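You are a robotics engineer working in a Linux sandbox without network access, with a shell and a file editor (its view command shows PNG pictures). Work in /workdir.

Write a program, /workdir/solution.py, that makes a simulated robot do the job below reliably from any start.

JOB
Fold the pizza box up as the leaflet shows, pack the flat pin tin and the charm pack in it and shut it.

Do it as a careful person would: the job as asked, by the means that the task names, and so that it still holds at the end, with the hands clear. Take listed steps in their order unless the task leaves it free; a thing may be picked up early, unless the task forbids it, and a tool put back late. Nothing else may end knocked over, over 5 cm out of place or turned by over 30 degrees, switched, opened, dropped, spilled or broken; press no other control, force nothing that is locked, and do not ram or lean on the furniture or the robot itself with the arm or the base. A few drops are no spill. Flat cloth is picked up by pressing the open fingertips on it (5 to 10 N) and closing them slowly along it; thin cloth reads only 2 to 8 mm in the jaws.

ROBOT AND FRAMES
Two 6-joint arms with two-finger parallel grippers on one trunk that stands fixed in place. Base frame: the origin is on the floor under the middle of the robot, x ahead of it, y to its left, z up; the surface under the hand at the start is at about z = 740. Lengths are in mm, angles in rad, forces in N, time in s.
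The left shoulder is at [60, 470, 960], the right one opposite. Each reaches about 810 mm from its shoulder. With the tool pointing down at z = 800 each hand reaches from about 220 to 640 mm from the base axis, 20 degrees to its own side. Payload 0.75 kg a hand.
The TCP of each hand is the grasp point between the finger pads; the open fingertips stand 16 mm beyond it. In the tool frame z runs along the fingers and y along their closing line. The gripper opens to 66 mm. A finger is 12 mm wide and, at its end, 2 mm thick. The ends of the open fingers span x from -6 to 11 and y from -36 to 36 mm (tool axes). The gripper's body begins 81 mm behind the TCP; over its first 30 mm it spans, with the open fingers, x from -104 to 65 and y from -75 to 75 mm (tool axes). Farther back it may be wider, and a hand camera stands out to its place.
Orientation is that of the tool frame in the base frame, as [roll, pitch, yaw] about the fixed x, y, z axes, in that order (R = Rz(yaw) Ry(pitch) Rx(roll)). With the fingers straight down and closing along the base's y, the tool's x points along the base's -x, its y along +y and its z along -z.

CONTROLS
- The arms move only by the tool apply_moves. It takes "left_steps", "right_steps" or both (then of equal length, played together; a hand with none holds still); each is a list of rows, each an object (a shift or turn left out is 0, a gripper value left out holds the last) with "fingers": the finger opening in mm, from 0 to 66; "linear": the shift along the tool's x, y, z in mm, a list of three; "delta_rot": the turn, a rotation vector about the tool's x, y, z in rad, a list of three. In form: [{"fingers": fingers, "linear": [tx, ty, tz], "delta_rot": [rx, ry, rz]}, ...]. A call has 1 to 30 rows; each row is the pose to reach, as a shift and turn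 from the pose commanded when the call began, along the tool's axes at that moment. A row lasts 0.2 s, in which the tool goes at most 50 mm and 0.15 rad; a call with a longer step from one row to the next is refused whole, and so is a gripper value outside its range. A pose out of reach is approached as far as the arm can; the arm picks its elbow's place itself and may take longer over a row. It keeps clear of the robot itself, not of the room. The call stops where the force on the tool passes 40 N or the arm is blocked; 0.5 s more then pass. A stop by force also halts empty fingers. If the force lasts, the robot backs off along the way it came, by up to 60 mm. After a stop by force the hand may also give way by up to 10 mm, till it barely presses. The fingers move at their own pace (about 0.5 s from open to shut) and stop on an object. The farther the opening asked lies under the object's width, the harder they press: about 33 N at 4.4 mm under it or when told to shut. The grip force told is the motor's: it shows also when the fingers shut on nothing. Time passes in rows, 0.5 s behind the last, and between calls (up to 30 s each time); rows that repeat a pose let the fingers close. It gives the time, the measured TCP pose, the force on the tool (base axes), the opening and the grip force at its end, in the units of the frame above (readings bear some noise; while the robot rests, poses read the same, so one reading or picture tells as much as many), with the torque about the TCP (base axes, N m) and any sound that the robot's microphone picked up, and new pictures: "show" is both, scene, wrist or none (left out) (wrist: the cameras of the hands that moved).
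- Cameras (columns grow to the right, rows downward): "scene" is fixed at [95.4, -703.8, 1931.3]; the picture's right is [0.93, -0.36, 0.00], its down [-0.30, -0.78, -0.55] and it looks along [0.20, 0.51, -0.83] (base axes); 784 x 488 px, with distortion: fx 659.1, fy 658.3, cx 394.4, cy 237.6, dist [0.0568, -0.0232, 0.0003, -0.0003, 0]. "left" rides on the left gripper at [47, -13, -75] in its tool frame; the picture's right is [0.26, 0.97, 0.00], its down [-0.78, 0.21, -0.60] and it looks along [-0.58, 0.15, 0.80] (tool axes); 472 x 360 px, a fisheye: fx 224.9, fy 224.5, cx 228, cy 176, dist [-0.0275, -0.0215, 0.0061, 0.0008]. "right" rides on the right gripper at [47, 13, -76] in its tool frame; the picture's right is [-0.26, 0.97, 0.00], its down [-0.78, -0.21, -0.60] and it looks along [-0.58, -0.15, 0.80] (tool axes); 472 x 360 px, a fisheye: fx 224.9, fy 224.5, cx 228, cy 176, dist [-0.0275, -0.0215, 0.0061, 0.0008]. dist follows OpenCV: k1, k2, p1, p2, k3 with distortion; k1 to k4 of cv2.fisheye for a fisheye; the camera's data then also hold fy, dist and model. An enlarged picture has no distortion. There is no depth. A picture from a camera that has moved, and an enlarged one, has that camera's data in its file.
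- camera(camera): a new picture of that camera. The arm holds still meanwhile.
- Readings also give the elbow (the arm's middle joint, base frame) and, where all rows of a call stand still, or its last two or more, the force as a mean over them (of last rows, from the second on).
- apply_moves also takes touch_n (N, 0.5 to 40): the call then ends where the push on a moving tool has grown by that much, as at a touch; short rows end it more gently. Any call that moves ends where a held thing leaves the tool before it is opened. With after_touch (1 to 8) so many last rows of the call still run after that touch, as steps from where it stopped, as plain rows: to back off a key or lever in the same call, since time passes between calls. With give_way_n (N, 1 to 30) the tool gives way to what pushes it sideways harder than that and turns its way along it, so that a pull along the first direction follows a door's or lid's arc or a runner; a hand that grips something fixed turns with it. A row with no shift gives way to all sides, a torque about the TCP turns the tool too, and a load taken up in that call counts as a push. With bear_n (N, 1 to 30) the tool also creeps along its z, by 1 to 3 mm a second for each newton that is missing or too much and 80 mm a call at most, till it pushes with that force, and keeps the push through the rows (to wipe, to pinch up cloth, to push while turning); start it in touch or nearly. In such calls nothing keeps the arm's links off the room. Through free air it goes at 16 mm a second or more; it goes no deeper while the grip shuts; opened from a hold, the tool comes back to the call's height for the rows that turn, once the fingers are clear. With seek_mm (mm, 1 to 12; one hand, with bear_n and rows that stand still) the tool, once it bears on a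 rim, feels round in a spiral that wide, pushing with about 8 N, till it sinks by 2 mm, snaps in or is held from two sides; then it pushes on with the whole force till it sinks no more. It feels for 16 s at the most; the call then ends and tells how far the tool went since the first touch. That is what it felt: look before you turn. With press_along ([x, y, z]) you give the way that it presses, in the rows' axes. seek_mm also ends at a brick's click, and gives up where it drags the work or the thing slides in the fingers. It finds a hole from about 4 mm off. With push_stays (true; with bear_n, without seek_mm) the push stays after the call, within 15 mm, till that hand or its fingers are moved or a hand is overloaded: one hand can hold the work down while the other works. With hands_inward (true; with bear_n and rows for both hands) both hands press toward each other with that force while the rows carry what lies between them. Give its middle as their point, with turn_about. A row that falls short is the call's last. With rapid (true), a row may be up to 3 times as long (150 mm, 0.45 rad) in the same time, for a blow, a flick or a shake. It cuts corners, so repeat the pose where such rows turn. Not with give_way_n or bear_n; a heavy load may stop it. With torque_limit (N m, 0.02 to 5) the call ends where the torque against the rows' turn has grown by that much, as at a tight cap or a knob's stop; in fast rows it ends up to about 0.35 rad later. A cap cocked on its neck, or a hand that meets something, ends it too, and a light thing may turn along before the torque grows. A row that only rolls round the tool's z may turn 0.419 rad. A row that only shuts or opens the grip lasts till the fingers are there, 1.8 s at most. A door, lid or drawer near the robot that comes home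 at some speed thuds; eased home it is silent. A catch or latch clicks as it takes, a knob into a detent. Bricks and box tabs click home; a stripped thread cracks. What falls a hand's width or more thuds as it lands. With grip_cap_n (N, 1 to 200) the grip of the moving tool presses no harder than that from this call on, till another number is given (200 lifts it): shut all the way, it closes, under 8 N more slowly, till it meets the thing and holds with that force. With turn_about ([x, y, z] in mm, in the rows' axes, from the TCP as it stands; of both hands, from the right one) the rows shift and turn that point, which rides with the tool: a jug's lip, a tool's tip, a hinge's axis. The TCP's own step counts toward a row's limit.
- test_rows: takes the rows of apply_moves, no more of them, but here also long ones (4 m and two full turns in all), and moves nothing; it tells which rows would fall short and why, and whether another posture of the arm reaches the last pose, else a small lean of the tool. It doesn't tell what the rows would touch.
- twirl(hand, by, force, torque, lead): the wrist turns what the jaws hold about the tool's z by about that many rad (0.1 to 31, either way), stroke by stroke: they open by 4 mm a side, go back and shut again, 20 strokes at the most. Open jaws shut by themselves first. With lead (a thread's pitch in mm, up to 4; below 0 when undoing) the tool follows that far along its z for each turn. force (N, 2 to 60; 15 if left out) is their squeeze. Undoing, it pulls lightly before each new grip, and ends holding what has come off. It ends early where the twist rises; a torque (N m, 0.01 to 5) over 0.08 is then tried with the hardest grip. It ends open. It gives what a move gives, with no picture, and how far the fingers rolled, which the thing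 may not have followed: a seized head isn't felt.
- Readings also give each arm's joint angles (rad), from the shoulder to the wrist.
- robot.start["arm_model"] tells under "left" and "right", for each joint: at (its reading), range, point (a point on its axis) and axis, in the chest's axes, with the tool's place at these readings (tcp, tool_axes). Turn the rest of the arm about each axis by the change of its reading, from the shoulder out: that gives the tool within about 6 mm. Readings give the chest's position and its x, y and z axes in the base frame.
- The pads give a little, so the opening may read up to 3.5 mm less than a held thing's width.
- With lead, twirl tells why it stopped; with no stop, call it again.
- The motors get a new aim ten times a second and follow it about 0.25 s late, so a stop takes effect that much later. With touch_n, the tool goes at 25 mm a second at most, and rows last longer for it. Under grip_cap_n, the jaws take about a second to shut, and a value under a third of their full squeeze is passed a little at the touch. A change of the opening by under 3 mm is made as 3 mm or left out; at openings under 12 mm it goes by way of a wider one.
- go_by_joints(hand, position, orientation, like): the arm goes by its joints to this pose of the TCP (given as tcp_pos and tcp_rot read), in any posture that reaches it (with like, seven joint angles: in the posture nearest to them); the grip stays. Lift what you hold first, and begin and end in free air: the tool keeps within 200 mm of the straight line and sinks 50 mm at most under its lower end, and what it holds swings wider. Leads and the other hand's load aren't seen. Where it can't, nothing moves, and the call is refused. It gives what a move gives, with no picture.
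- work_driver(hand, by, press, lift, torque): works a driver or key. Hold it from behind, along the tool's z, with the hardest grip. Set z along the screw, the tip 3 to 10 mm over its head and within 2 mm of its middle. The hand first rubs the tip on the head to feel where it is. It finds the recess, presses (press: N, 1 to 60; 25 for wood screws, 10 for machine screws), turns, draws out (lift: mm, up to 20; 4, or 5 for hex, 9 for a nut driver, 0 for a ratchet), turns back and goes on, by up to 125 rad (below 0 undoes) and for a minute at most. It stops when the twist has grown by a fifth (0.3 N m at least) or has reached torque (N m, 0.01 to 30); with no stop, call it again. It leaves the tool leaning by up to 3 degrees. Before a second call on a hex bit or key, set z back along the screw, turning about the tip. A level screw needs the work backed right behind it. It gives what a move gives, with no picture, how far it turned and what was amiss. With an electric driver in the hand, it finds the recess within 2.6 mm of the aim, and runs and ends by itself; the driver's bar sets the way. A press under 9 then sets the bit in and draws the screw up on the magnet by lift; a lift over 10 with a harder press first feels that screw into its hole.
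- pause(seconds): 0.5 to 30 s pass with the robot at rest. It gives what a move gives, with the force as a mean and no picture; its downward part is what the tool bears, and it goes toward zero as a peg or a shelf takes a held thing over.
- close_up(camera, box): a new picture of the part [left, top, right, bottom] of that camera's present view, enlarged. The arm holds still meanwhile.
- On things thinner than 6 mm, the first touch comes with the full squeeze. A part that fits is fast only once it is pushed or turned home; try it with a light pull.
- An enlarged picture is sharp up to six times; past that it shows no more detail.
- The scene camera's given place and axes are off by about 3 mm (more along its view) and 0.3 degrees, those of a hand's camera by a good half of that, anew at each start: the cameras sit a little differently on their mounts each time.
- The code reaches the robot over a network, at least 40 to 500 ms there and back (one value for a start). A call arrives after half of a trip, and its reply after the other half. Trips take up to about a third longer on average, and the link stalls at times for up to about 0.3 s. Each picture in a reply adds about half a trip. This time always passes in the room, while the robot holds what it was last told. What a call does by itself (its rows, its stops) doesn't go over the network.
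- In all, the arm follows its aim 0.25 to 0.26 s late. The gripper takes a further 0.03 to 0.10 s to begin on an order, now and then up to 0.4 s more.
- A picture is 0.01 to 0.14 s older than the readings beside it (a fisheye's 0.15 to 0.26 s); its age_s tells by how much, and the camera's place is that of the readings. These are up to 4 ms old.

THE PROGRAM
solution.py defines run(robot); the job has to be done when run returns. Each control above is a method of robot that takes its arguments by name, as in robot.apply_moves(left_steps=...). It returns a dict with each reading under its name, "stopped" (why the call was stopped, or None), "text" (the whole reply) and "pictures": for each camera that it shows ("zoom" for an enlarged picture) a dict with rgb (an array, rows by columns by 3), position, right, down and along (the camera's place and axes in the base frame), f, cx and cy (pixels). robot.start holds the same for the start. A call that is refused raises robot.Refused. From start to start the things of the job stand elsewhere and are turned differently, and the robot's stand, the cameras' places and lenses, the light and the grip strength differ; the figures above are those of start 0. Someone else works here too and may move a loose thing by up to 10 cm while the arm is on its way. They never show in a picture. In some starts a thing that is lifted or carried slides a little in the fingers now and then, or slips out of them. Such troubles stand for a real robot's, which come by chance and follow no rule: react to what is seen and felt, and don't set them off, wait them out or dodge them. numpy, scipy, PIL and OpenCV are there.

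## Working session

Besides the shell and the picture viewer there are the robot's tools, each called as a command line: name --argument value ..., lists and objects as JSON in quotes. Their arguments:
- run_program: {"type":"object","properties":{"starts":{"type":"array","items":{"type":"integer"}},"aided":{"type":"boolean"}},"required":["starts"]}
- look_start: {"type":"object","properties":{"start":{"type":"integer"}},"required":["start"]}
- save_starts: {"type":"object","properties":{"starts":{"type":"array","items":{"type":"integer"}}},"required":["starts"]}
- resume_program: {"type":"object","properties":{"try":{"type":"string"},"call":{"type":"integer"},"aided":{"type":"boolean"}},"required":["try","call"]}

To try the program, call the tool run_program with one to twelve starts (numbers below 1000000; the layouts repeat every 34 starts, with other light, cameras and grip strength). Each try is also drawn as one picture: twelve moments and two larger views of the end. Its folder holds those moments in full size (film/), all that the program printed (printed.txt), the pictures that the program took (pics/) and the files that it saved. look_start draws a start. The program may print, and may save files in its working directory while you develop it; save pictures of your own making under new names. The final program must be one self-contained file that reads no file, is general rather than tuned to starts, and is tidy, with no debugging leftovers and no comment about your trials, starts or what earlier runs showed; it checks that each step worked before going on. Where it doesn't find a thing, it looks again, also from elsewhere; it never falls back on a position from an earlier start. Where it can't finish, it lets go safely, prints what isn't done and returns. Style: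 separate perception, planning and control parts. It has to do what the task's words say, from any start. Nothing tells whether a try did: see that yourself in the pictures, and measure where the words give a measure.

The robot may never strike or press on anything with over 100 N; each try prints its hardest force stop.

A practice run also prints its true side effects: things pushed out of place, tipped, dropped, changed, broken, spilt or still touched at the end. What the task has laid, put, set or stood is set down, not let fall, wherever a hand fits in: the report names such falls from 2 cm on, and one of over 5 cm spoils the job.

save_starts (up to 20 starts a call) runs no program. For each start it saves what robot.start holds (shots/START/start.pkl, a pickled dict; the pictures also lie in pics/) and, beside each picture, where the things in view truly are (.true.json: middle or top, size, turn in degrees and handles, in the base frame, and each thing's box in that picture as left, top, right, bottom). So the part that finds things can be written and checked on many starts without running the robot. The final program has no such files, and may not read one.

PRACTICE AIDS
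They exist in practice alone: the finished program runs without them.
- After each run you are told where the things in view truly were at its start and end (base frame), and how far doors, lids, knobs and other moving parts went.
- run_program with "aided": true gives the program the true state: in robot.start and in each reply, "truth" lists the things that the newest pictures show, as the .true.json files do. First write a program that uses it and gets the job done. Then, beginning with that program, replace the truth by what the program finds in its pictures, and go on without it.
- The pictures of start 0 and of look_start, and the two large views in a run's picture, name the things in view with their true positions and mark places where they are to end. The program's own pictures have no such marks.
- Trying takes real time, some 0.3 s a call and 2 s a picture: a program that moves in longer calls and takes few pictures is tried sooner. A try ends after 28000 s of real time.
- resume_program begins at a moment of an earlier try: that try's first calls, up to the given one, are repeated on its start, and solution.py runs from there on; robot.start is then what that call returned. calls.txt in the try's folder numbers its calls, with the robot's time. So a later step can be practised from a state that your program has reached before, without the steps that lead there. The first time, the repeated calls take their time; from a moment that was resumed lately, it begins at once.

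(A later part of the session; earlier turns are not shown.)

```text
truly, at the start (base frame, mm): pizza box middle [390.0, -90.0, 741.0], turned -180.0 degrees; flat pin tin middle [478.0, 235.0, 756.0], turned 79.0 degrees; pizza box inside top [390.0, -92.0, 743.0], turned -180.0 degrees; charm pack middle [385.0, 247.0, 756.0], turned 88.0 degrees; notions board middle [432.0, 241.0, 744.0], turned 83.0 degrees; pizza box inner wall middle [390.0, 86.0, 741.0], turned to 0.0 degrees (shut 90.0, open 0.0); pizza box wall top middle [390.0, 59.0, 741.0], turned to -0.0 degrees (shut 90.0, open 0.0); pizza box right side middle [274.0, -90.0, 741.0], turned to 0.0 degrees (shut 90.0, open 0.0); pizza box right front ear middle [274.0, 32.0, 741.0], turned to -0.0 degrees (shut 90.0, open 0.0); pizza box front wall middle [390.0, 31.0, 741.0], turned to -0.0 degrees (shut 90.0, open 0.0); pizza box right back ear middle [274.0, -211.0, 741.0], turned to 0.0 degrees (shut 90.0, open 0.0); pizza box left front ear middle [506.0, 32.0, 741.0], turned to -0.0 degrees (shut 90.0, open 0.0); pizza box back wall middle [390.0, -212.0, 741.0], turned to -0.0 degrees (shut 90.0, open 0.0); pizza box left side middle [506.0, -90.0, 741.0], turned to 0.0 degrees (shut 90.0, open 0.0); pizza box left back ear middle [506.0, -211.0, 741.0], turned to 0.0 degrees (shut 90.0, open 0.0); pizza box right lid wing middle [284.0, -331.0, 741.0], turned to 0.0 degrees (shut 90.0, open 0.0)
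truly, at the end (base frame, mm): notions board middle [432.0, 241.0, 744.0], turned 83.0 degrees; pizza box wall top middle [400.0, 52.0, 790.0], turned to 91.5 degrees (shut 90.0, open 0.0); pizza box front wall middle [400.0, 55.0, 766.0], turned to 89.4 degrees (shut 90.0, open 0.0); pizza box inner wall middle [401.0, 48.0, 766.0], turned to 87.7 degrees (shut 90.0, open 0.0); pizza box lid flap middle [401.0, 43.0, 768.0], turned to 86.3 degrees (shut 90.0, open 0.0); pizza box lid middle [403.0, -49.0, 789.0], turned to 93.4 degrees (shut 90.0, open 0.0); pizza box right side middle [311.0, -44.0, 766.0], turned to 89.4 degrees (shut 90.0, open 0.0); pizza box right lid wing middle [317.0, -48.0, 770.0], turned to 92.7 degrees (shut 90.0, open 0.0); pizza box back wall middle [406.0, -139.0, 766.0], turned to 87.5 degrees (shut 90.0, open 0.0); pizza box left side middle [494.0, -39.0, 766.0], turned to 90.1 degrees (shut 90.0, open 0.0)
truly, parts that move: pizza box inner wall turns from 90 (shut) to 0 (open) degrees: 0 at the start, 0 to 110.3 on the way, 87.7 at the end; pizza box wall top turns from 90 (shut) to 0 (open) degrees: -0 at the start, -0 to 97.1 on the way, 91.5 at the end; pizza box right side turns from 90 (shut) to 0 (open) degrees: 0 at the start, -0.2 to 151.3 on the way, 89.4 at the end; pizza box right front ear turns from 90 (shut) to 0 (open) degrees: -0 at the start, -35.8 to 162.2 on the way, 89.6 at the end; pizza box front wall turns from 90 (shut) to 0 (open) degrees: -0 at the start, -0 to 90.5 on the way, 89.4 at the end; pizza box right back ear turns from 90 (shut) to 0 (open) degrees: 0 at the start, -36.2 to 164.5 on the way, 89.4 at the end; pizza box left front ear turns from 90 (shut) to 0 (open) degrees: -0 at the start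, -40.1 to 165.5 on the way, 89.6 at the end; pizza box back wall turns from 90 (shut) to 0 (open) degrees: -0 at the start, -0.8 to 90.5 on the way, 87.5 at the end
The box is folded, packed and shut.

start 2020: the program ran to its end; ended at 707 s after 286 calls; force stops 0; side effects: none; picture: runs/143_start2020/film.png
truly, at the start (base frame, mm): pizza box middle [440.0, -140.0, 741.0], turned -180.0 degrees; flat pin tin middle [510.0, 189.0, 756.0], turned -29.0 degrees; pizza box inside top [440.0, -142.0, 743.0], turned -180.0 degrees; charm pack middle [550.0, 274.0, 756.0], turned -20.0 degrees; pizza box right side middle [324.0, -140.0, 741.0], turned to 0.0 degrees (shut 90.0, open 0.0); pizza box right front ear middle [324.0, -18.0, 741.0], turned to -0.0 degrees (shut 90.0, open 0.0); pizza box right back ear middle [324.0, -261.0, 741.0], turned to 0.0 degrees (shut 90.0, open 0.0); pizza box front wall middle [440.0, -19.0, 741.0], turned to -0.0 degrees (shut 90.0, open 0.0); notions board middle [530.0, 231.0, 744.0], turned -25.0 degrees; pizza box wall top middle [440.0, 9.0, 741.0], turned to -0.0 degrees (shut 90.0, open 0.0); pizza box inner wall middle [440.0, 36.0, 741.0], turned to 0.0 degrees (shut 90.0, open 0.0); pizza box back wall middle [440.0, -262.0, 741.0], turned to -0.0 degrees (shut 90.0, open 0.0); pizza box left side middle [556.0, -140.0, 741.0], turned to 0.0 degrees (shut 90.0, open 0.0); pizza box left front ear middle [556.0, -18.0, 741.0], turned to -0.0 degrees (shut 90.0, open 0.0); pizza box right lid wing middle [334.0, -381.0, 741.0], turned to 0.0 degrees (shut 90.0, open 0.0); pizza box left back ear middle [556.0, -261.0, 741.0], turned to 0.0 degrees (shut 90.0, open 0.0)
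truly, at the end (base frame, mm): pizza box wall top middle [401.0, 59.0, 790.0], turned to 90.8 degrees (shut 90.0, open 0.0); pizza box front wall middle [401.0, 62.0, 766.0], turned to 89.4 degrees (shut 90.0, open 0.0); notions board middle [531.0, 230.0, 744.0], turned -25.0 degrees; pizza box inner wall middle [401.0, 55.0, 766.0], turned to 88.4 degrees (shut 90.0, open 0.0); pizza box lid flap middle [401.0, 51.0, 768.0], turned to 86.5 degrees (shut 90.0, open 0.0); pizza box lid middle [403.0, -42.0, 789.0], turned to 93.2 degrees (shut 90.0, open 0.0); pizza box right side middle [311.0, -37.0, 766.0], turned to 89.3 degrees (shut 90.0, open 0.0); pizza box right lid wing middle [317.0, -41.0, 770.0], turned to 93.2 degrees (shut 90.0, open 0.0); pizza box left side middle [494.0, -32.0, 766.0], turned to 91.2 degrees (shut 90.0, open 0.0); pizza box back wall middle [406.0, -132.0, 766.0], turned to 87.5 degrees (shut 90.0, open 0.0); pizza box leaflet middle [750.0, -188.0, 873.0], turned -87.0 degrees
truly, parts that move: pizza box right side turns from 90 (shut) to 0 (open) degrees: 0 at the start, 0 to 150.1 on the way, 89.3 at the end; pizza box right front ear turns from 90 (shut) to 0 (open) degrees: -0 at the start, -31.7 to 163.9 on the way, 89.6 at the end; pizza box right back ear turns from 90 (shut) to 0 (open) degrees: 0 at the start, -32 to 163 on the way, 89.4 at the end; pizza box front wall turns from 90 (shut) to 0 (open) degrees: -0 at the start, -0 to 90.5 on the way, 89.4 at the end; pizza box wall top turns from 90 (shut) to 0 (open) degrees: -0 at the start, -0.1 to 97.6 on the way, 90.8 at the end; pizza box inner wall turns from 90 (shut) to 0 (open) degrees: 0 at the start, 0 to 109.9 on the way, 88.4 at the end; pizza box back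 wall turns from 90 (shut) to 0 (open) degrees: -0 at the start, -0.3 to 90.5 on the way, 87.5 at the end; pizza box left side turns from 90 (shut) to 0 (open) degrees: 0 at the start, 0 to 153.8 on the way, 91.2 at the end
The box is folded, packed and shut.

start 2021: the program ran to its end; ended at 940 s after 383 calls; force stops 0; side effects: none; picture: runs/143_start2021/film.png
truly, at the start (base frame, mm): pizza box middle [390.0, -90.0, 741.0], turned 180.0 degrees; flat pin tin middle [503.0, 258.0, 756.0], turned 107.0 degrees; pizza box inside top [390.0, -92.0, 743.0], turned 180.0 degrees; charm pack middle [415.0, 224.0, 756.0], turned 116.0 degrees; pizza box right side middle [274.0, -90.0, 741.0], turned to 0.0 degrees (shut 90.0, open 0.0); pizza box right front ear middle [274.0, 32.0, 741.0], turned to -0.0 degrees (shut 90.0, open 0.0); pizza box front wall middle [390.0, 31.0, 741.0], turned to -0.0 degrees (shut 90.0, open 0.0); pizza box right back ear middle [274.0, -211.0, 741.0], turned to 0.0 degrees (shut 90.0, open 0.0); pizza box wall top middle [390.0, 59.0, 741.0], turned to -0.0 degrees (shut 90.0, open 0.0); pizza box inner wall middle [390.0, 86.0, 741.0], turned to 0.0 degrees (shut 90.0, open 0.0); pizza box back wall middle [390.0, -212.0, 741.0], turned to -0.0 degrees (shut 90.0, open 0.0); pizza box left side middle [506.0, -90.0, 741.0], turned to 0.0 degrees (shut 90.0, open 0.0); pizza box left front ear middle [506.0, 32.0, 741.0], turned to -0.0 degrees (shut 90.0, open 0.0); notions board middle [459.0, 241.0, 744.0], turned 111.0 degrees; pizza box left back ear middle [506.0, -211.0, 741.0], turned to 0.0 degrees (shut 90.0, open 0.0); pizza box right lid wing middle [284.0, -331.0, 741.0], turned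 to 0.0 degrees (shut 90.0, open 0.0)
truly, at the end (base frame, mm): notions board middle [459.0, 241.0, 744.0], turned 111.0 degrees; pizza box wall top middle [410.0, 57.0, 790.0], turned to 93.8 degrees (shut 90.0, open 0.0); pizza box front wall middle [410.0, 60.0, 766.0], turned to 89.4 degrees (shut 90.0, open 0.0); pizza box inner wall middle [410.0, 53.0, 766.0], turned to 85.3 degrees (shut 90.0, open 0.0); pizza box lid flap middle [410.0, 48.0, 769.0], turned to 86.8 degrees (shut 90.0, open 0.0); pizza box lid middle [410.0, -44.0, 790.0], turned to 92.9 degrees (shut 90.0, open 0.0); pizza box right side middle [319.0, -37.0, 766.0], turned to 89.7 degrees (shut 90.0, open 0.0); pizza box left side middle [502.0, -37.0, 766.0], turned to 89.7 degrees (shut 90.0, open 0.0); pizza box back wall middle [410.0, -135.0, 766.0], turned to 87.5 degrees (shut 90.0, open 0.0); pizza box leaflet middle [702.0, -168.0, 873.0], turned -98.0 degrees
truly, parts that move: pizza box right side turns from 90 (shut) to 0 (open) degrees: 0 at the start, 0 to 151.9 on the way, 89.7 at the end; pizza box right front ear turns from 90 (shut) to 0 (open) degrees: -0 at the start, -38.5 to 159.3 on the way, 89.6 at the end; pizza box front wall turns from 90 (shut) to 0 (open) degrees: -0 at the start, -0 to 90.5 on the way, 89.4 at the end; pizza box right back ear turns from 90 (shut) to 0 (open) degrees: 0 at the start, -38.9 to 164.4 on the way, 89.4 at the end; pizza box wall top turns from 90 (shut) to 0 (open) degrees: -0 at the start, -0.1 to 97 on the way, 93.8 at the end; pizza box inner wall turns from 90 (shut) to 0 (open) degrees: 0 at the start, 0 to 109.9 on the way, 85.3 at the end; pizza box back wall turns from 90 (shut) to 0 (open) degrees: -0 at the start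, -0 to 90.5 on the way, 87.5 at the end; pizza box left side turns from 90 (shut) to 0 (open) degrees: 0 at the start, 0 to 150.7 on the way, 89.7 at the end
Trying again to stand the side walls upright: the box is not where it was
The box is folded, packed and shut.
```

```bash
cd /workdir && wc src/*.py && cat src/c_ctl.py
```

```text
  184  1127  8046 src/a_geom.py
  503  3863 29039 src/b_see.py
  227  1406 11362 src/c_ctl.py
  850  5445 45661 src/d_plan.py
 1764 11841 94108 total


# ======================================================================== control

class Stopped(Exception):
    """A manoeuvre did not go as planned; it may be tried again."""


class Step:
    """A place in the box's frame for the working point of a hand to go to. What is left out stays as it is.

    R: the tool's axes; push: the force to exert; point: the working point in the tool frame; pace: mm for each row;
    wait: rows to stand still after it.
    """

    def __init__(self, at=None, R=None, push=None, fingers=None, point=None, pace=40., wait=0):
        self.at, self.R, self.push, self.fingers, self.point = at, R, push, fingers, point
        self.pace, self.wait = pace, wait

    def moved(self, shift, pace=40.):
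        return Step(self.at + shift, self.R, None, self.fingers, self.point, pace)


class Arm:
    """Leads a point of one hand along true places, and aims past them by what sag, friction and a push take away."""
    SAG = vec(0, -2.3, -.1, 0, .3, 0), vec(0, 57.8, 21.9, 108, 55, -148)
    FRICTION = vec(2.7, 5, 6.1, 2.7, 5, 3.8), vec(.2, .585, .5, .23, .1, .06)
    STIFFNESS = vec(250, 260, 500, 55, 100, 30)

    def __init__(self, name, world, reply):
        self.name, self.world, self.chain = name, world, world.chains[name]
        self.toward = Y if name == 'left' else -Y
        self.point, self.push, self.fingers = vec(5, 0, FINGER_END), np.zeros(3), 66.
        self.way, self.trim = np.zeros(6), np.zeros((2, 6))
        self.read(reply)
        self.command, self.goal, self.lost = self.reading, self.q, True

    def read(self, reply):
        name = self.name
        if name + '_tcp_pos' in reply:
            self.reading = vec(*reply[name + '_tcp_pos']), Rotation.from_euler('xyz', reply[name + '_tcp_rot']).as_matrix()
            self.q = self.chain.inverse(*self.reading, np.delete(reply[name + '_joint angles'], 2) * self.chain.mirror)
            self.opening, self.force = reply[name + '_opening'], vec(*reply[name + '_wrist_force'])

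    def pose(self, q=None):
        """The true place of the working point and the tool's true axes."""
        p, R = self.world.into_box(*self.world.tool(self.name, self.q if q is None else q))
        return p + R @ self.point, R

    def aim(self):
        return self.pose(self.goal)

    def miss(self):
        return self.pose()[0] - self.aim()[0]

    def joints(self, p, R, near):
        o, B = self.world.box()
        return self.world.readings(self.name, o + B @ p, B @ R, near)

    def levers(self, q, point, push):
        return self.chain.levers(q, point, self.world.box()[1] @ push)

    def band(self, q, point, push):
        """The middle and the half width of the band in which each joint comes to rest off its command."""
        bend = self.SAG[1] * self.chain.weight_levers(q) - 1000 * self.levers(q, point, push) / self.STIFFNESS
        return (self.SAG[0] + bend) / 1000, (self.FRICTION[0] + self.FRICTION[1] * np.abs(bend)) / 1000

    def reaches(self, steps, wrist_bend=.15):
        """Whether the arm gets through these steps with room to spare in all joints, and with elbow and wrist well bent."""
        now = (*self.aim(), self.point, np.zeros(3))
        for step in steps:
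            at, R, point, push = now = [old if new is None else new
                                        for old, new in zip(now, (step.at, step.R, step.point, step.push))]
            q = self.joints(at - R @ point, R, None)
            middle, half = self.band(q, point, push)
            straight = q[2] < .73 or q[4] * np.sin(max(abs(q[3]), np.pi / 2)) < wrist_bend
            if straight or (q - middle - half < Chain.LOW + .05).any() or (q - middle + half > Chain.HIGH - .02).any():
                return False
        return True

    def shares(self):
        return np.array([1 + self.way, 1 - self.way]) / 2

    def rows(self, steps):
        """The commanded poses and openings for these steps, one for each row."""
        rows, last = [], self.command
        for step in steps:
            self.point = self.point if step.point is None else step.point
            (p0, R0), f0 = self.aim(), self.push
            p1, R1, f1 = (old if new is None else np.asarray(new, float)
                          for old, new in ((p0, step.at), (R0, step.R), (f0, step.push)))
            self.fingers = self.fingers if step.fingers is None else step.fingers
            swing = rotvec(R0.T @ R1)
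            count = int(max(norm(p1 - p0) / step.pace, norm(swing) / min(.13, step.pace / 150), norm(f1 - f0) / 4)) + 1
            for share in np.arange(1, count + 1) / count:
                R = R0 @ turn(swing * share)
                q = self.joints(p0 + (p1 - p0) * share - R @ self.point, R, self.goal)
                self.way = np.clip(self.way + (q - self.goal) / .002, -1, 1)
                self.goal, self.push = q, f0 + (f1 - f0) * share
                middle, half = self.band(q, self.point, self.push)
                pose = self.chain.forward(q - middle + self.way * half - (self.shares() * self.trim).sum(0))[:2]
                rows += self.bridge(last, *pose, self.fingers)
                last = pose
            rows += [(*last, self.fingers)] * step.wait
        return rows

    @staticmethod
    def bridge(last, p, R, fingers):
        """As many rows as it takes to get from one commanded pose to another."""
        swing = rotvec(last[1].T @ R)
        count = int(max(norm(p - last[0]) / 48, norm(swing) / .145)) + 1
        return [(last[0] + (p - last[0]) * k / count, last[1] @ turn(swing * k / count), fingers) for k in range(1, count + 1)]

    def relative(self, rows):
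        p0, R0 = self.command
        return [dict(linear=((p - p0) @ R0).tolist(), delta_rot=rotvec(R0.T @ R).tolist(), fingers=float(f)) for p, R, f in rows]

    def halted(self, for_good):
        """After a stop the robot commands the pose that it has, with an allowance for sag."""
        self.command = self.chain.forward(self.q - .73 * self.band(self.q, self.point, np.zeros(3))[0])[:2]
        self.lost = True
        if for_good:
            self.goal, self.push = self.q, np.zeros(3)

    def learn(self):
        """Notes, after a free move, by how much each joint missed on its present way."""
        if not self.lost:
            self.trim = np.clip(self.trim + .4 * self.shares() * (self.q - self.goal), -.006, .006)


class Rig:
    """The robot: plays steps with one hand or both and takes pictures."""
    MOST_ROWS = 30

    def __init__(self, robot, world):
        self.robot, self.world, self.clicks = robot, world, 0
        self.arms = [Arm(name, world, robot.start) for name in ('left', 'right')]
        self.last = self.arms[0]

    def call(self, control, **arguments):
        try:
            reply = getattr(self.robot, control)(**arguments)
        except self.robot.Refused as refusal:
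            raise Stopped(f'a call was refused: {refusal}')
        self.clicks += reply['text'].partition('heard:')[2].count('click')
        for arm in self.arms:
            arm.read(reply)
        return reply

    def play(self, plans, carrying=False, **options):
        """Plays each arm's steps, all at once. Card that slides out from between the jaws is no reason to stop."""
        rows, self.last = {arm: arm.rows(steps) for arm, steps in plans.items()}, next(iter(plans))
        while rows:
            length = max(map(len, rows.values()))
            rows = {arm: r + r[-1:] * (length - len(r)) for arm, r in rows.items()}
            done = min(length, self.MOST_ROWS)
            reply = self.call('apply_moves', **{arm.name + '_steps': arm.relative(r[:done]) for arm, r in rows.items()}, **options)
            if reply['stopped']:
                rows = {arm: rows.get(arm, [(*arm.command, arm.fingers)] * length) for arm in self.arms}
                slid = re.search(r'row (\d+).*held thing left', reply['stopped'])
                if carrying or not slid:
                    self.halt(reply['stopped'])
                for arm in self.arms:
                    arm.halted(for_good=False)
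                done = min(int(slid[1]), done) - 1
            elif 'out of reach' in reply['text']:
                for arm in rows:
                    arm.halted(for_good=True)
                raise Stopped('a pose was out of reach')
            else:
                for arm, r in rows.items():
                    arm.command = r[done - 1][:2]
            rows = {arm: arm.bridge(arm.command, *r[done]) + r[done + 1:] for arm, r in rows.items() if r[done:]}
        if any(arm.push[2] < -21 and arm.force[2] < 8 for arm in self.arms):
            self.halt('a hand has ceased to press')

    def halt(self, why):
        for arm in self.arms:
            arm.halted(for_good=True)
        raise Stopped(why)

    def move(self, arm, *steps, **options):
        self.play({arm: steps}, **options)

    def go(self, arm, step, over=100.):
        """Takes a hand to a step's place in free air: up, across at that height or higher, and down."""
        arm.point = vec(5, 0, FINGER_END)
        at, steps = arm.aim()[0], []
        if arm.push.any():
            steps += [Step(push=np.zeros(3)), Step(at + 15 * Z, pace=8)]
        if at[2] < over:
            steps.append(Step(at + max(over - at[2], 15) * Z, pace=25))
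        if arm.goal[4] < 0:
            self.move(arm, *steps, Step(wait=1))
            self.sync(arm, 30)
            steps = []
        end = arm.joints(step.at - step.R @ step.point, step.R, arm.goal)
        if abs(end[5] - arm.goal[5]) > 1.5:
            # The shortest turn might take the wrist past the end of its range.
            steps.append(Step(np.maximum((at + step.at) / 2, (-np.inf, -np.inf, over)), arm.pose((arm.goal + end) / 2)[1]))
        if step.at[2] < over:
            steps.append(step.moved((over - step.at[2]) * Z))
        self.move(arm, *steps, step.moved(0, 25 if step.at[2] < over else 40))
        if norm(arm.miss()) > 18 and not arm.lost:
            self.halt('a hand did not get to its place')
        arm.learn()

    def insist(self, arm, most, beyond=0.):
        """Pushes harder, up to that force, till the hand has got to its aim or that far beyond it."""
        along = unit(arm.push)
        give = 1000 * (arm.levers(arm.q, arm.point, along) ** 2 / arm.STIFFNESS).sum()
        while beyond - arm.miss() @ along > .8 and norm(arm.push) < most - .01:
            force = norm(arm.push) + np.clip((beyond - arm.miss() @ along) / give, 2, 6)
            self.move(arm, Step(push=along * min(force, most), wait=1))

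    def sync(self, arm, lift=15.):
        """Makes the commanded pose known exactly, and bends the wrist the usual way, by going to a pose just above the present one."""
        p, R = arm.reading[0] + lift * Z, arm.reading[1]
        posture = np.insert(arm.chain.inverse(p, R) * arm.chain.mirror, 2, 0)
        self.call('go_by_joints', hand=arm.name, position=p.tolist(), like=posture.tolist(),
                  orientation=Rotation.from_matrix(R).as_euler('xyz').tolist())
        arm.command, arm.goal, arm.push, arm.lost = (p, R), arm.q, np.zeros(3), False
        middle, half = arm.band(arm.q, arm.point, arm.push)
        arm.way = np.clip((arm.chain.inverse(p, R, arm.q) - arm.q + middle) / half, -1, 1)

    def picture(self, name):
        return View(self.call('camera', camera=name)['pictures'][name])
```

View /workdir/runs/143_start2017/film.png

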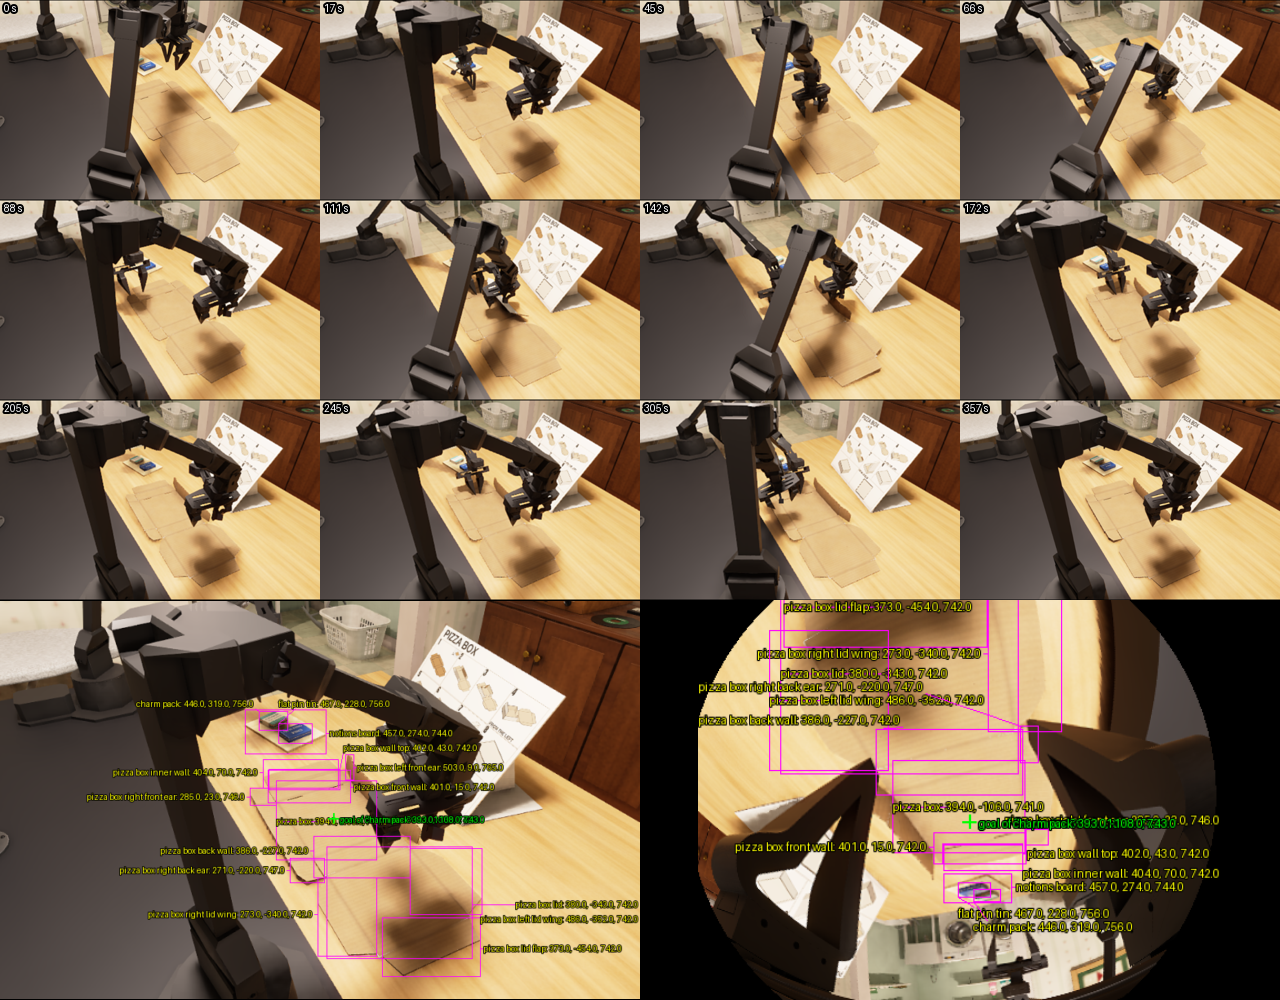

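```bash
cd /workdir && sed -n 1,440p src/d_plan.py
```

```text
# ======================================================================== planning

class Unfinished(Exception):
    """A step of the job could not be done."""


class Stance:
    """A way to hold a hand. The jaws close along `outward`, and the hand leans (degrees) `toward` its camera's side.

    edge: the place on the finger's end that does the work, along the tool's x.
    """

    def __init__(self, outward, toward, lean, edge=10.):
        self.outward, self.toward, self.lean, self.edge = outward, toward, rad(lean), edge

    def step(self, at, tilt=0., opening=66., finger=1, **more):
        """Puts the end of the outer pad (1), the inner one (-1) or their middle (0) at a place; tilts the top outward."""
        c, s = np.cos(rad(tilt)), np.sin(rad(tilt))
        R = frame(-(self.outward * s + Z * c) * np.cos(self.lean) - self.toward * np.sin(self.lean), self.outward * c - Z * s)
        flip = np.sign(R[:, 0] @ self.toward)
        point = vec(self.edge, finger * flip * opening / 2, FINGER_END)
        return Step(np.asarray(at, float), R * (flip, flip, 1), point=point, **{'fingers': opening, **more})


class Crease:
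    """A crease that lies on the table, at one place along it, and the width of the card beyond it (or inward of it)."""
    WIDTHS = {'side': 49.5, 'wing': 40.7, 'front wall': 103.6, 'lid': 223.2}

    def __init__(self, name, along, inward=False):
        self.name, self.out, self.width = name, BOX.out[name], self.WIDTHS[name.rstrip('+-')]
        self.origin = BOX.pivot[name] + np.abs(np.cross(self.out, Z)) * along
        if inward:
            self.out, self.width = -self.out, self.width + 2 * self.origin @ self.out

    def radial(self, fold):
        return self.out * np.cos(rad(fold)) + Z * np.sin(rad(fold))

    def normal(self, fold):
        return self.radial(fold + 90)

    def at(self, fold, inset=0., height=0.):
        """A point of the folded card, inset from its edge and above its outer face."""
        return self.origin + (self.width - inset) * self.radial(fold) + (height - BOX.THICK / 2) * self.normal(fold)


def sided(name, s):
    return name + ('+' if s > 0 else '-')


def rest_after(fold):
    """The angle to which a crease springs back from a fold."""
    return max(.6 * (fold - 12), min(fold, 10))


def first_in_reach(arm, plans):
    """The first of these plans, each some lists of steps, that the arm reaches; at need, with a straight wrist."""
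    awkward = []
    for plan in plans:
        if arm.reaches(sum(plan, [])):
            return plan
        awkward.append(plan)
    for plan in awkward:
        if arm.reaches(sum(plan, []), wrist_bend=0):
            return plan
    raise Stopped('no posture reaches the place')


class Moves:
    """The single manoeuvres. Most come to a place above their work, look there, work, withdraw and look again."""
    NO_PUSH = np.zeros(3)
    BEFORE, BEHIND = Stance(Y, -X, 3, 7), Stance(-Y, -X, 3, 7)
    LOOKOUTS = [(430, 290), (330, 220), (490, 200), (520, 400), (330, 430), (400, 120), (300, 60)]

    def __init__(self, robot):
        self.world = World()
        self.rig = Rig(robot, self.world)
        self.left, self.right = self.rig.arms
        self.move, self.things = self.rig.move, {}
        self.creases = ()  # those that are being worked on, and may stand at any angle after a stop

    def picture(self, arm):
        view = self.rig.picture(arm.name)
        self.world.hide_fingers(arm.name, view, arm.opening)
        return view

    def sight(self, arm):
        view = self.picture(arm)
        return arm.name, arm.q, view

    def look(self, *sights, **doubts):
        """Follows the box in the hands' pictures, and gives the match."""
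        self.world.loosen_box(1, .4)
        self.world.loosen_folds(.7)
        return self.world.follow_box(sights, **doubts)

    def stand_back(self, arm, x=0., back=25., height=135.):
        """Takes a hand to where its camera has a wide view of the work."""
        y = np.clip(arm.aim()[0][1] + back * arm.toward[1], -330, 270)
        self.rig.go(arm, Stance(X, arm.toward, 12).step((x, y, height), finger=0))

    def review(self, arm, expected, spread=4.):
        """Looks at what a manoeuvre has done, and again from elsewhere if the first of the expected folds is not confirmed."""
        world, holder, made, sights = self.world, self.other(arm), list(expected)[:1], []
        world.loosen_box(*((2, 2, holder.aim()[0]) if holder.push.any() else (3, 1.2)))
        world.loosen_folds(1.3)
        before = world.state()
        for place in (None, (35, 30, 175), (-45, 30, 150)):
            if place:
                world.restore(before)
                self.stand_back(arm, *place)
            sights.insert(0, self.sight(arm))
            match = self.look(*sights, expected=expected, spread=spread, doubted=made if place else ())
            if match.confirms(*made):
                return
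        if not match.confirms() and match.share() < Match.GOOD - .05:
            raise Stopped('the box does not look as it should')

    def searches(self):
        """Seeks the box all over the table with one camera after the other, and tells each time whether it was seen."""
        for aside in (False, True):
            if aside:
                self.rig.go(self.right, self.lookout(self.right, 420, -420))
            for arm in (None, self.right, self.left):
                view = self.picture(arm) if arm else self.rig.picture('scene')
                pose = self.world.camera(arm.name, arm.q) if arm else (view.position, view.axes)
                place = find_box(view, pose, self.world.folds(), self.world.box()[0])
                if place is not None:
                    self.world.set_box(place, (15, 3) if arm else (7, 1.5))
                yield place is not None

    def lookout(self, arm, x, y, height=200., lean=0.):
        """The step that takes a hand over a place of the base frame."""
        return Stance(X, arm.toward, lean).step(self.world.into_box(vec(x, y, TABLE + height), np.eye(3))[0], finger=0)

    def spot(self, arm):
        """Notes and gives the things that a hand's camera sees."""
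        seen = find_things(self.picture(arm), self.world.camera(arm.name, arm.q), self.things)
        self.things.update(seen)
        return seen

    def tour(self, near):
        """Takes the hands from one lookout to the next. Low over a thing, a hand's shade brings out colours that glare bleaches."""
        left = self.left
        lookouts = ([(left, *place) for place in self.LOOKOUTS] + [(left, x, y, 90) for y in range(150, 400, 80) for x in range(290, 540, 80)]
                    + [(self.right, 380, 20, 200, 20), (self.right, 300, 60, 200, 20)] * (not self.lid_is_up()))
        if near is not None:
            yield left
            lookouts[:0] = (left, *near[:2], 86), (left, *near[:2], 110, 15)
        for arm, *place in lookouts:
            if arm.reaches([self.lookout(arm, *place)]):
                self.go(arm, self.lookout(arm, *place))
                yield arm

    def sees(self, *things, near=None):
        """Looks for things; where their place is about known, first from where the left hand is and from over that place."""
        for arm in self.tour(near):
            seen = self.spot(arm)
            things = [thing for thing in things if thing not in seen]
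            if not things:
                return True
        return False

    def find(self, *things, near=None):
        if not self.sees(*things, near=near):
            raise Unfinished('find the ' + ' and the '.join(thing.name for thing in things))

    def fold(self, name):
        return self.world.folds()[name]

    def other(self, arm):
        return self.right if arm is self.left else self.left

    def go(self, arm, step):
        other = self.other(arm)
        if not other.push.any() and norm((other.aim()[0] - step.at)[:2]) < 215:
            self.park(other)
        self.rig.go(arm, step)

    def approach(self, arm, step):
        self.go(arm, step)
        if 0 < self.look(self.sight(arm)).share() < Match.CHANCE and not self.other(arm).push.any():
            raise Stopped('the box is not where it was')

    def feel(self, arm, height):
        self.world.feel(arm.name, arm.q, arm.point, TABLE + height)

    def lid_is_up(self):
        return self.fold('back wall') + self.fold('lid') > 29

    def park(self, arm):
        y = 270 if arm is self.left else -395 if self.lid_is_up() or arm.aim()[0][1] < -350 else -270
        step = Stance(X, arm.toward, 15).step((-20, y, 150), finger=0)
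        if norm(arm.aim()[0] - step.at) > 30:
            self.rig.go(arm, step)
        if arm.lost:
            self.rig.sync(arm)

    def back_out(self, arm):
        """Opens a hand a little and, if it is in under the lid, draws it out."""
        self.move(arm, Step(push=self.NO_PUSH, fingers=min(66, arm.opening + 8), wait=2))
        at, R = arm.aim()
        if arm is self.right and R[1, 2] > .3 and abs(R[0, 0]) > .8:
            self.move(arm, Step(at + vec(0, -25, 6), pace=8), Step(vec(at[0], min(at[1] - 25, -385), at[2] + 15), pace=20))

    def hold(self, arm, x, y, lean=35., force=26., opening=66.):
        """Holds the card down with both fingertips."""
        def plan(more):
            step = Stance(X, arm.toward, lean + more).step((x, y, BOX.THICK), 0, opening, 0, pace=4)
            return [step.moved(75 * Z)], [step.moved(10 * Z, 20), step, Step(push=-force * Z)]
        if arm.push.any() and norm(arm.aim()[0][:2] - (x, y)) < 10:
            return
        above, down = first_in_reach(arm, map(plan, (0, 5, 10, 15)))
        self.approach(arm, *above)
        self.move(arm, *down)
        self.feel(arm, BOX.THICK)

    def release(self, arm, expected):
        """Lifts the hand that has held the card, and looks with it."""
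        self.move(arm, Step(push=self.NO_PUSH), Step(arm.aim()[0] + 25 * Z, pace=5), Step(arm.aim()[0] + 90 * Z, pace=25))
        self.review(arm, expected, 1.5)

    def drag(self, x, y):
        """Slides the flat blank under the fingertips, so that its middle comes to this place of the base frame."""
        arm = self.right
        [[step]] = first_in_reach(arm, ([[Stance(X, -Y, 0, 5).step((0, at, BOX.THICK), finger=0, pace=4)]] for at in (-62, -200)))
        self.park(self.left)
        self.approach(arm, step.moved(75 * Z))
        at, R = self.world.into_box(vec(x, y, TABLE) + step.at, step.R)
        self.move(arm, step.moved(10 * Z, 20), step, Step(push=-15 * Z))
        self.feel(arm, BOX.THICK)
        self.move(arm, Step(push=-15 * Z + 6 * unit(at - step.at)), Step(at, R, pace=10, wait=1), Step(push=self.NO_PUSH),
                  Step(at + 15 * Z, pace=8), Step(at + 110 * Z))
        self.world.set_box(vec(x, y, rotvec(self.world.box()[1])[2]), (7, 1.5))
        self.review(arm, {})

    def on_wall(self, arm, wall, lean):
        """The step that puts the jaws round a standing side wall."""
        return Stance(wall.out, arm.toward, lean, 5).step(wall.at(self.fold(wall.name), 24, 1.5), 5, 36, 0, pace=8)

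    def take_wall(self, arm, wall, lean):
        self.approach(arm, self.on_wall(arm, wall, lean).moved(80 * Z))
        step = self.on_wall(arm, wall, lean)
        self.move(arm, step.moved(35 * Z, 15), step, Step(fingers=0, wait=4), grip_cap_n=200)
        if not 1.2 < arm.opening < 6:
            raise Stopped('the jaws missed the card')
        return step

    def tow(self, x, y):
        """Leads the box by a standing side wall, till it lies straight with its middle at this place of the base frame."""
        def arrival(step):
            return Step(*self.world.into_box(vec(x, y, TABLE + 1) + step.at, step.R), pace=10, wait=1)
        ways = [(arm, Crease(side, 30 * arm.toward[1]), lean) for arm in self.rig.arms[::1 if self.lid_is_up() else -1]
                for side in ('side-', 'side+') if self.fold(side) > 60 for lean in (20, 35, 5, 50)]
        ways = [way for way in ways if way[0].reaches([self.on_wall(*way), arrival(self.on_wall(*way))])]
        if not ways:
            raise Stopped('no posture reaches the box')
        arm = ways[0][0]
        self.park(self.other(arm))
        end = arrival(self.take_wall(*ways[0]))
        self.move(arm, end, Step(fingers=36, wait=3), Step(end.at + 35 * Z, pace=15), Step(end.at + 90 * Z))
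        self.world.set_box(vec(x, y, 0), (5, 2))
        self.stand_back(arm)
        self.review(arm, {})

    def lift_edge(self, arm, crease, toward, top, grip):
        """Presses a pad against the edge of flat card, lifts it by friction and tells whether it kept it. The other hand holds."""
        holder, rest = self.other(arm), rest_after(top) - crease.width / 20
        held = holder.push

        def plan(lean):
            def step(fold, inset, force=0., **more):
                push = force * (250 / crease.width * crease.normal(fold) - grip * crease.radial(fold))
                return Stance(crease.out, toward, lean).step(crease.at(fold, inset, .3), max(7 - .8 * fold, -6), 50,
                                                             **{'push': push, 'pace': 8, **more})
            down = [step(0, -7).moved(70 * Z), step(0, -7).moved(10 * Z, 15), step(0, -7, pace=4), Step(push=-8 * Z, wait=1)]
            bite = [Step(push=-3 * Z), step(0, 0, push=-3 * Z - 6 * crease.out, pace=3), step(0, 1, push=-3 * Z - grip * crease.out, wait=2)]
            up = [step(a, 1, 1) for a in top * np.linspace(0, 1, 24) ** 2]
            back = [step(a, 1, .6, pace=15) for a in np.linspace(top, rest, 8)] + [step(rest, -10), step(rest, -25).moved(60 * Z, 15)]
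            return down, bite, up, back
        self.approach(arm, first_in_reach(arm, map(plan, range(8, 50, 8)))[0][0])
        down, bite, up, back = first_in_reach(arm, map(plan, range(8, 50, 8)))
        self.move(arm, *down[1:], grip_cap_n=200)
        self.feel(arm, .3)
        self.rig.play({arm: bite, holder: [Step(push=held + .45 * grip * crease.out)]})
        if arm.miss() @ crease.out < -7:
            raise Stopped('the finger slid over the edge of the card')
        self.move(arm, *up[:20])
        kept = arm.miss() @ crease.radial(.7 * top) > -4
        self.move(arm, *up[20:])
        self.rig.play({arm: back, holder: [Step(push=held)]})
        return kept

    def tip_base(self, wall, lean, crease, top=48.):
        """Takes a standing wall by its faces and tips the base up about the crease of a panel that is held down."""
        arm, upright = self.right, self.take_wall(self.right, wall, lean)

        def step(fold):
            R = turn(np.cross(Z, BOX.out[crease]) * rad(fold))
            return Step(BOX.pivot[crease] + R @ (upright.at - BOX.pivot[crease]), R @ upright.R, pace=14)
        self.move(arm, *map(step, np.r_[np.linspace(0, top, 13), top, np.linspace(top, 3, 12)]))
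        self.move(arm, Step(fingers=36, wait=3), step(3).moved(70 * Z, 15))

    def sweep(self, arm, crease, target, most=28., beyond=0.):
        """Pushes a panel that stands off the table over to an angle, with a pad on its outer face."""
        def plan(tilt0, lean):
            start, stance = self.fold(crease.name), Stance(crease.out, arm.toward if crease.out[0] else -X, lean)
            below = min(12, crease.at(start)[2] - 1.5 - max(0, 3 - tilt0))

            def step(fold, off=0., force=1., **more):
                tilt = np.interp(fold, (45, 90), (tilt0, 0))
                if fold < 90 - tilt:
                    at = crease.at(fold) - np.interp(fold, (start + 20, start + 50), (below, 12)) * crease.radial(90 - tilt)
                else:
                    at = crease.at(fold, np.interp(fold, (100, 135), (12, 7)))
                push = crease.normal(max(fold, 72)) * force * np.interp(fold, (20, 60, 90, 135, 165), (8, 6, 7, 11, 16))
                return stance.step(at + off, tilt, push=push, **more)
            come = [step(start, 12 * crease.out + 70 * Z, 0), step(start, 9 * crease.out + 6 * Z, 0, pace=15),
                    step(start, 5 * crease.out, 0, pace=5)]
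            over = [step(a, pace=7) for a in np.linspace(start, target, int(abs(target - start) / 7) + 2)] + [Step(wait=1)]
            back = [step(a, force=0, pace=10) for a in np.linspace(target, 78, int((target - 78) / 10) + 2)]
            return come, over, back + [back[-1].moved(8 * crease.out + 65 * Z, 20)]

        def best():
            return first_in_reach(arm, (plan(*p) for p in ((13, 15), (13, 20), (10, 25), (5, 30), (0, 30), (0, 38), (0, 45), (0, 52))))
        self.approach(arm, best()[0][0])
        come, over, back = best()
        self.move(arm, *come, *over)
        missed = most > 0 and arm.miss() @ unit(arm.push) > 6
        self.rig.insist(arm, most, beyond)
        self.move(arm, *back)
        self.stand_back(arm)
        if missed:
            # Nothing pushed back, so the panel is not up, whatever a picture may suggest.
            self.review(arm, {crease.name: self.fold(crease.name)})
            self.world.set_folds({crease.name: min(self.fold(crease.name), 65)}, 6)
        else:
            splayed = {ear: -17 for ear, side in BOX.parent.items() if side == crease.name and self.fold(ear) < 10}
            self.review(arm, {crease.name: max(rest_after(target + beyond), min(target - 5, 86)), **splayed})

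    def turn_ear(self, arm, s, end, target=167.):
        """Turns an ear of a raised side in, well past its place, with a finger that stands upright behind it."""
        side, ear = sided('side', s), sided('front ear' if end > 0 else 'back ear', s)

        def plan(lean, tilt0):
            start, stance = self.fold(ear), Stance(s * X, end * Y, lean, 0)

            def step(fold, wall=82., **more):
                at = BOX.place(ear, vec(s * 104, end * 131.5, 0), {side: wall, ear: fold})[0]
                at = np.maximum(at - s * X * np.interp(fold, (85, 100), (0, 2.4)), (-np.inf, -np.inf, 13))
                return stance.step(at, np.interp(fold, (50, 100, 150), (tilt0, 0, -12)), np.interp(fold, (95, 125), (66, 0)), **more)
            over = [step(start - 28, pace=15)] + [step(a, pace=8) for a in np.linspace(start - 15, target, 20)] + [Step(wait=1)]
            back = [step(a, 77, pace=12) for a in np.linspace(target, rest_after(target) - 15, 8)]
            return [over[0].moved(70 * Z + s * 22 * X)], over, back + [back[-1].moved(80 * Z + end * 30 * Y, 20)]

        def best():
            return first_in_reach(arm, (plan(*p) for p in ((30, 16), (24, 16), (18, 16), (30, 10), (35, 6), (40, 3), (45, 0), (52, 0))))
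        self.approach(arm, best()[0][0])
        _, over, back = best()
        self.move(arm, *over, grip_cap_n=25)
        if norm(arm.miss()) > 12:
            raise Stopped('the finger did not get round with the ear')
        self.move(arm, *back)
        self.stand_back(arm, back=0)
        self.review(arm, {ear: 87, side: 74})

    def on_strip(self, wall, top, inner, lever, clear=16., force=0., most_tilt=33., entry=-10., pace=7.):
        """The step that puts the inner fingertip under the end of the front strip or, once that is steep, on its outer face.

        lever: its distance from the last crease; clear: the room between the front wall and the outer finger.
        """
        slope, folds = wall + top + inner, dict(zip(BOX.STRIP, (wall, top, inner)))
        x = np.interp(slope, (30, 75), (entry, -10))
        at, R = BOX.place('inner wall', vec(x, 152.5 + lever if slope > 77 else 200, -1.2), folds)
        at += vec(0, 1.2, 0) if slope > 77 else vec(0, -1.3, -11)
        at[2] = max(at[2], 4)
        outer = BOX.place('front wall', vec(0, 130 if slope > 120 else 149, 0), folds)[0]
        span = max(outer[1] + np.interp(slope, (85, 105), (2, clear)) - at[1], 0)
        tilt = np.clip(deg(np.arctan2(at[2] - 34, span)), 0, most_tilt) if slope > 120 else 35
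        way = R @ Z + Y * np.interp(slope, (110, 140), (0, .5))
        way[1] = min(way[1], 0)
        return Stance(Y, -X, max(28 - .57 * tilt, 3), 8).step(at, tilt, min(span / np.cos(rad(tilt)), 66), -1, push=force * way, pace=pace)

    def raise_strip(self, entry):
        """Gets a finger under the end of the straight front strip and stands it up."""
        def first():
            return self.on_strip(*map(self.fold, BOX.STRIP), 36, entry=entry)
        self.approach(self.left, first().moved(20 * Y + 60 * Z))
        wall, top, inner = map(self.fold, BOX.STRIP)
        self.move(self.left, first().moved(14 * Y, 15), first().moved(5 * Y, 10),
                  *[self.on_strip(a, top + 6, inner + 6, 36, entry=entry, pace=8) for a in np.linspace(wall, 90, 18)], grip_cap_n=200)

    def raise_hook(self, *key):
        """Stands the front wall up when the strip is bent already, with one fingertip under the bend and one over it."""
        step = self.on_strip(*key)
        self.approach(self.left, step.moved(vec(0, 90, 50)))
        self.move(self.left, step.moved(vec(0, 85, -4), 15), step.moved(vec(0, 50, -10), 10), step.moved(vec(0, 20, -10), 7),
                  Step(step.at + vec(0, 9, -4), push=-6 * Y, pace=6), Step(step.at, push=-9 * Y, pace=5), grip_cap_n=200)

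    def roll_over(self, entry):
        """Stands the front wall up and rolls the rest of the strip over the ears.

        The wall has to stay just short of upright till its top lies on the ears, or the inner wall comes down on them.
        After that the outer finger keeps clear till the end, as a strip that is pinched half way down jams.
        """
        def follow(*keys):
            self.move(self.left, *[self.on_strip(*key) for a, b in zip(keys, keys[1:]) for key in np.linspace(a, b, 6)[1:]], Step(wait=6))
            if norm(self.left.miss()) > 15:
                raise Stopped('the strip did not roll over')
        wall, top, inner = map(self.fold, BOX.STRIP)
        if wall + top + inner < 80:
            keys = [(90, top + 6, inner + 6, 36, 16, 4, 33), (90, top / 2 + 40, inner + 10, 20, 14, 9, 33),
                    (87, 70, inner + 10, 20, 6, 11, 33), (87, 95, inner + 10, 19, 3, 15, 33)]
            self.raise_strip(entry)
        else:
            # The pictures tell little more than the sum of these two folds.
            inner = max(top + inner - 60, 0)
            keys = [(88, 50, 8, 20, 0, 4, 55), (90, 70, inner + 5, 18, -3, 9, 33), (90, 95, inner + 10, 18, -2, 15, 33)]
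            self.raise_hook(*keys[0])
        follow(*keys)
        if self.left.miss()[2] > 4:
            raise Stopped('the top of the front wall did not come down on the ears')
        follow(keys[-1], (90, 95, inner / 2 + 35, 26, 16, 13, 33), (90, 92, 62, 35, 16, 11, 33), (90, 92, 64, 35, 3, 9, 33))

    def latch(self):
        """Squeezes the rolled wall low down till its tabs are over their slots, and rocks the grip to work them in."""
        arm = self.left

        def step(tilt, thickness=10., **more):
            at = vec(-10, 98, 51) - 34 * vec(0, np.sin(rad(tilt)), np.cos(rad(tilt)))
            return Stance(Y, -X, 28 - .7 * tilt, 8).step(at, tilt, thickness - 34 * np.sin(rad(tilt)), pace=6, **more)
        self.park(self.right)
        for _ in range(3):
            self.move(arm, step(-15, 27), Step(fingers=0, wait=4), step(0, fingers=0, push=-4 * Z, wait=1), grip_cap_n=200)
            if arm.opening < 10.5:
                break
        self.move(arm, step(-20, fingers=0, push=-14 * Z, wait=2), Step(fingers=30, push=self.NO_PUSH, wait=2),
                  step(0, 66).moved(33 * Y, 8), step(0, 66).moved(33 * Y + 60 * Z, 15))
        self.park(arm)
```

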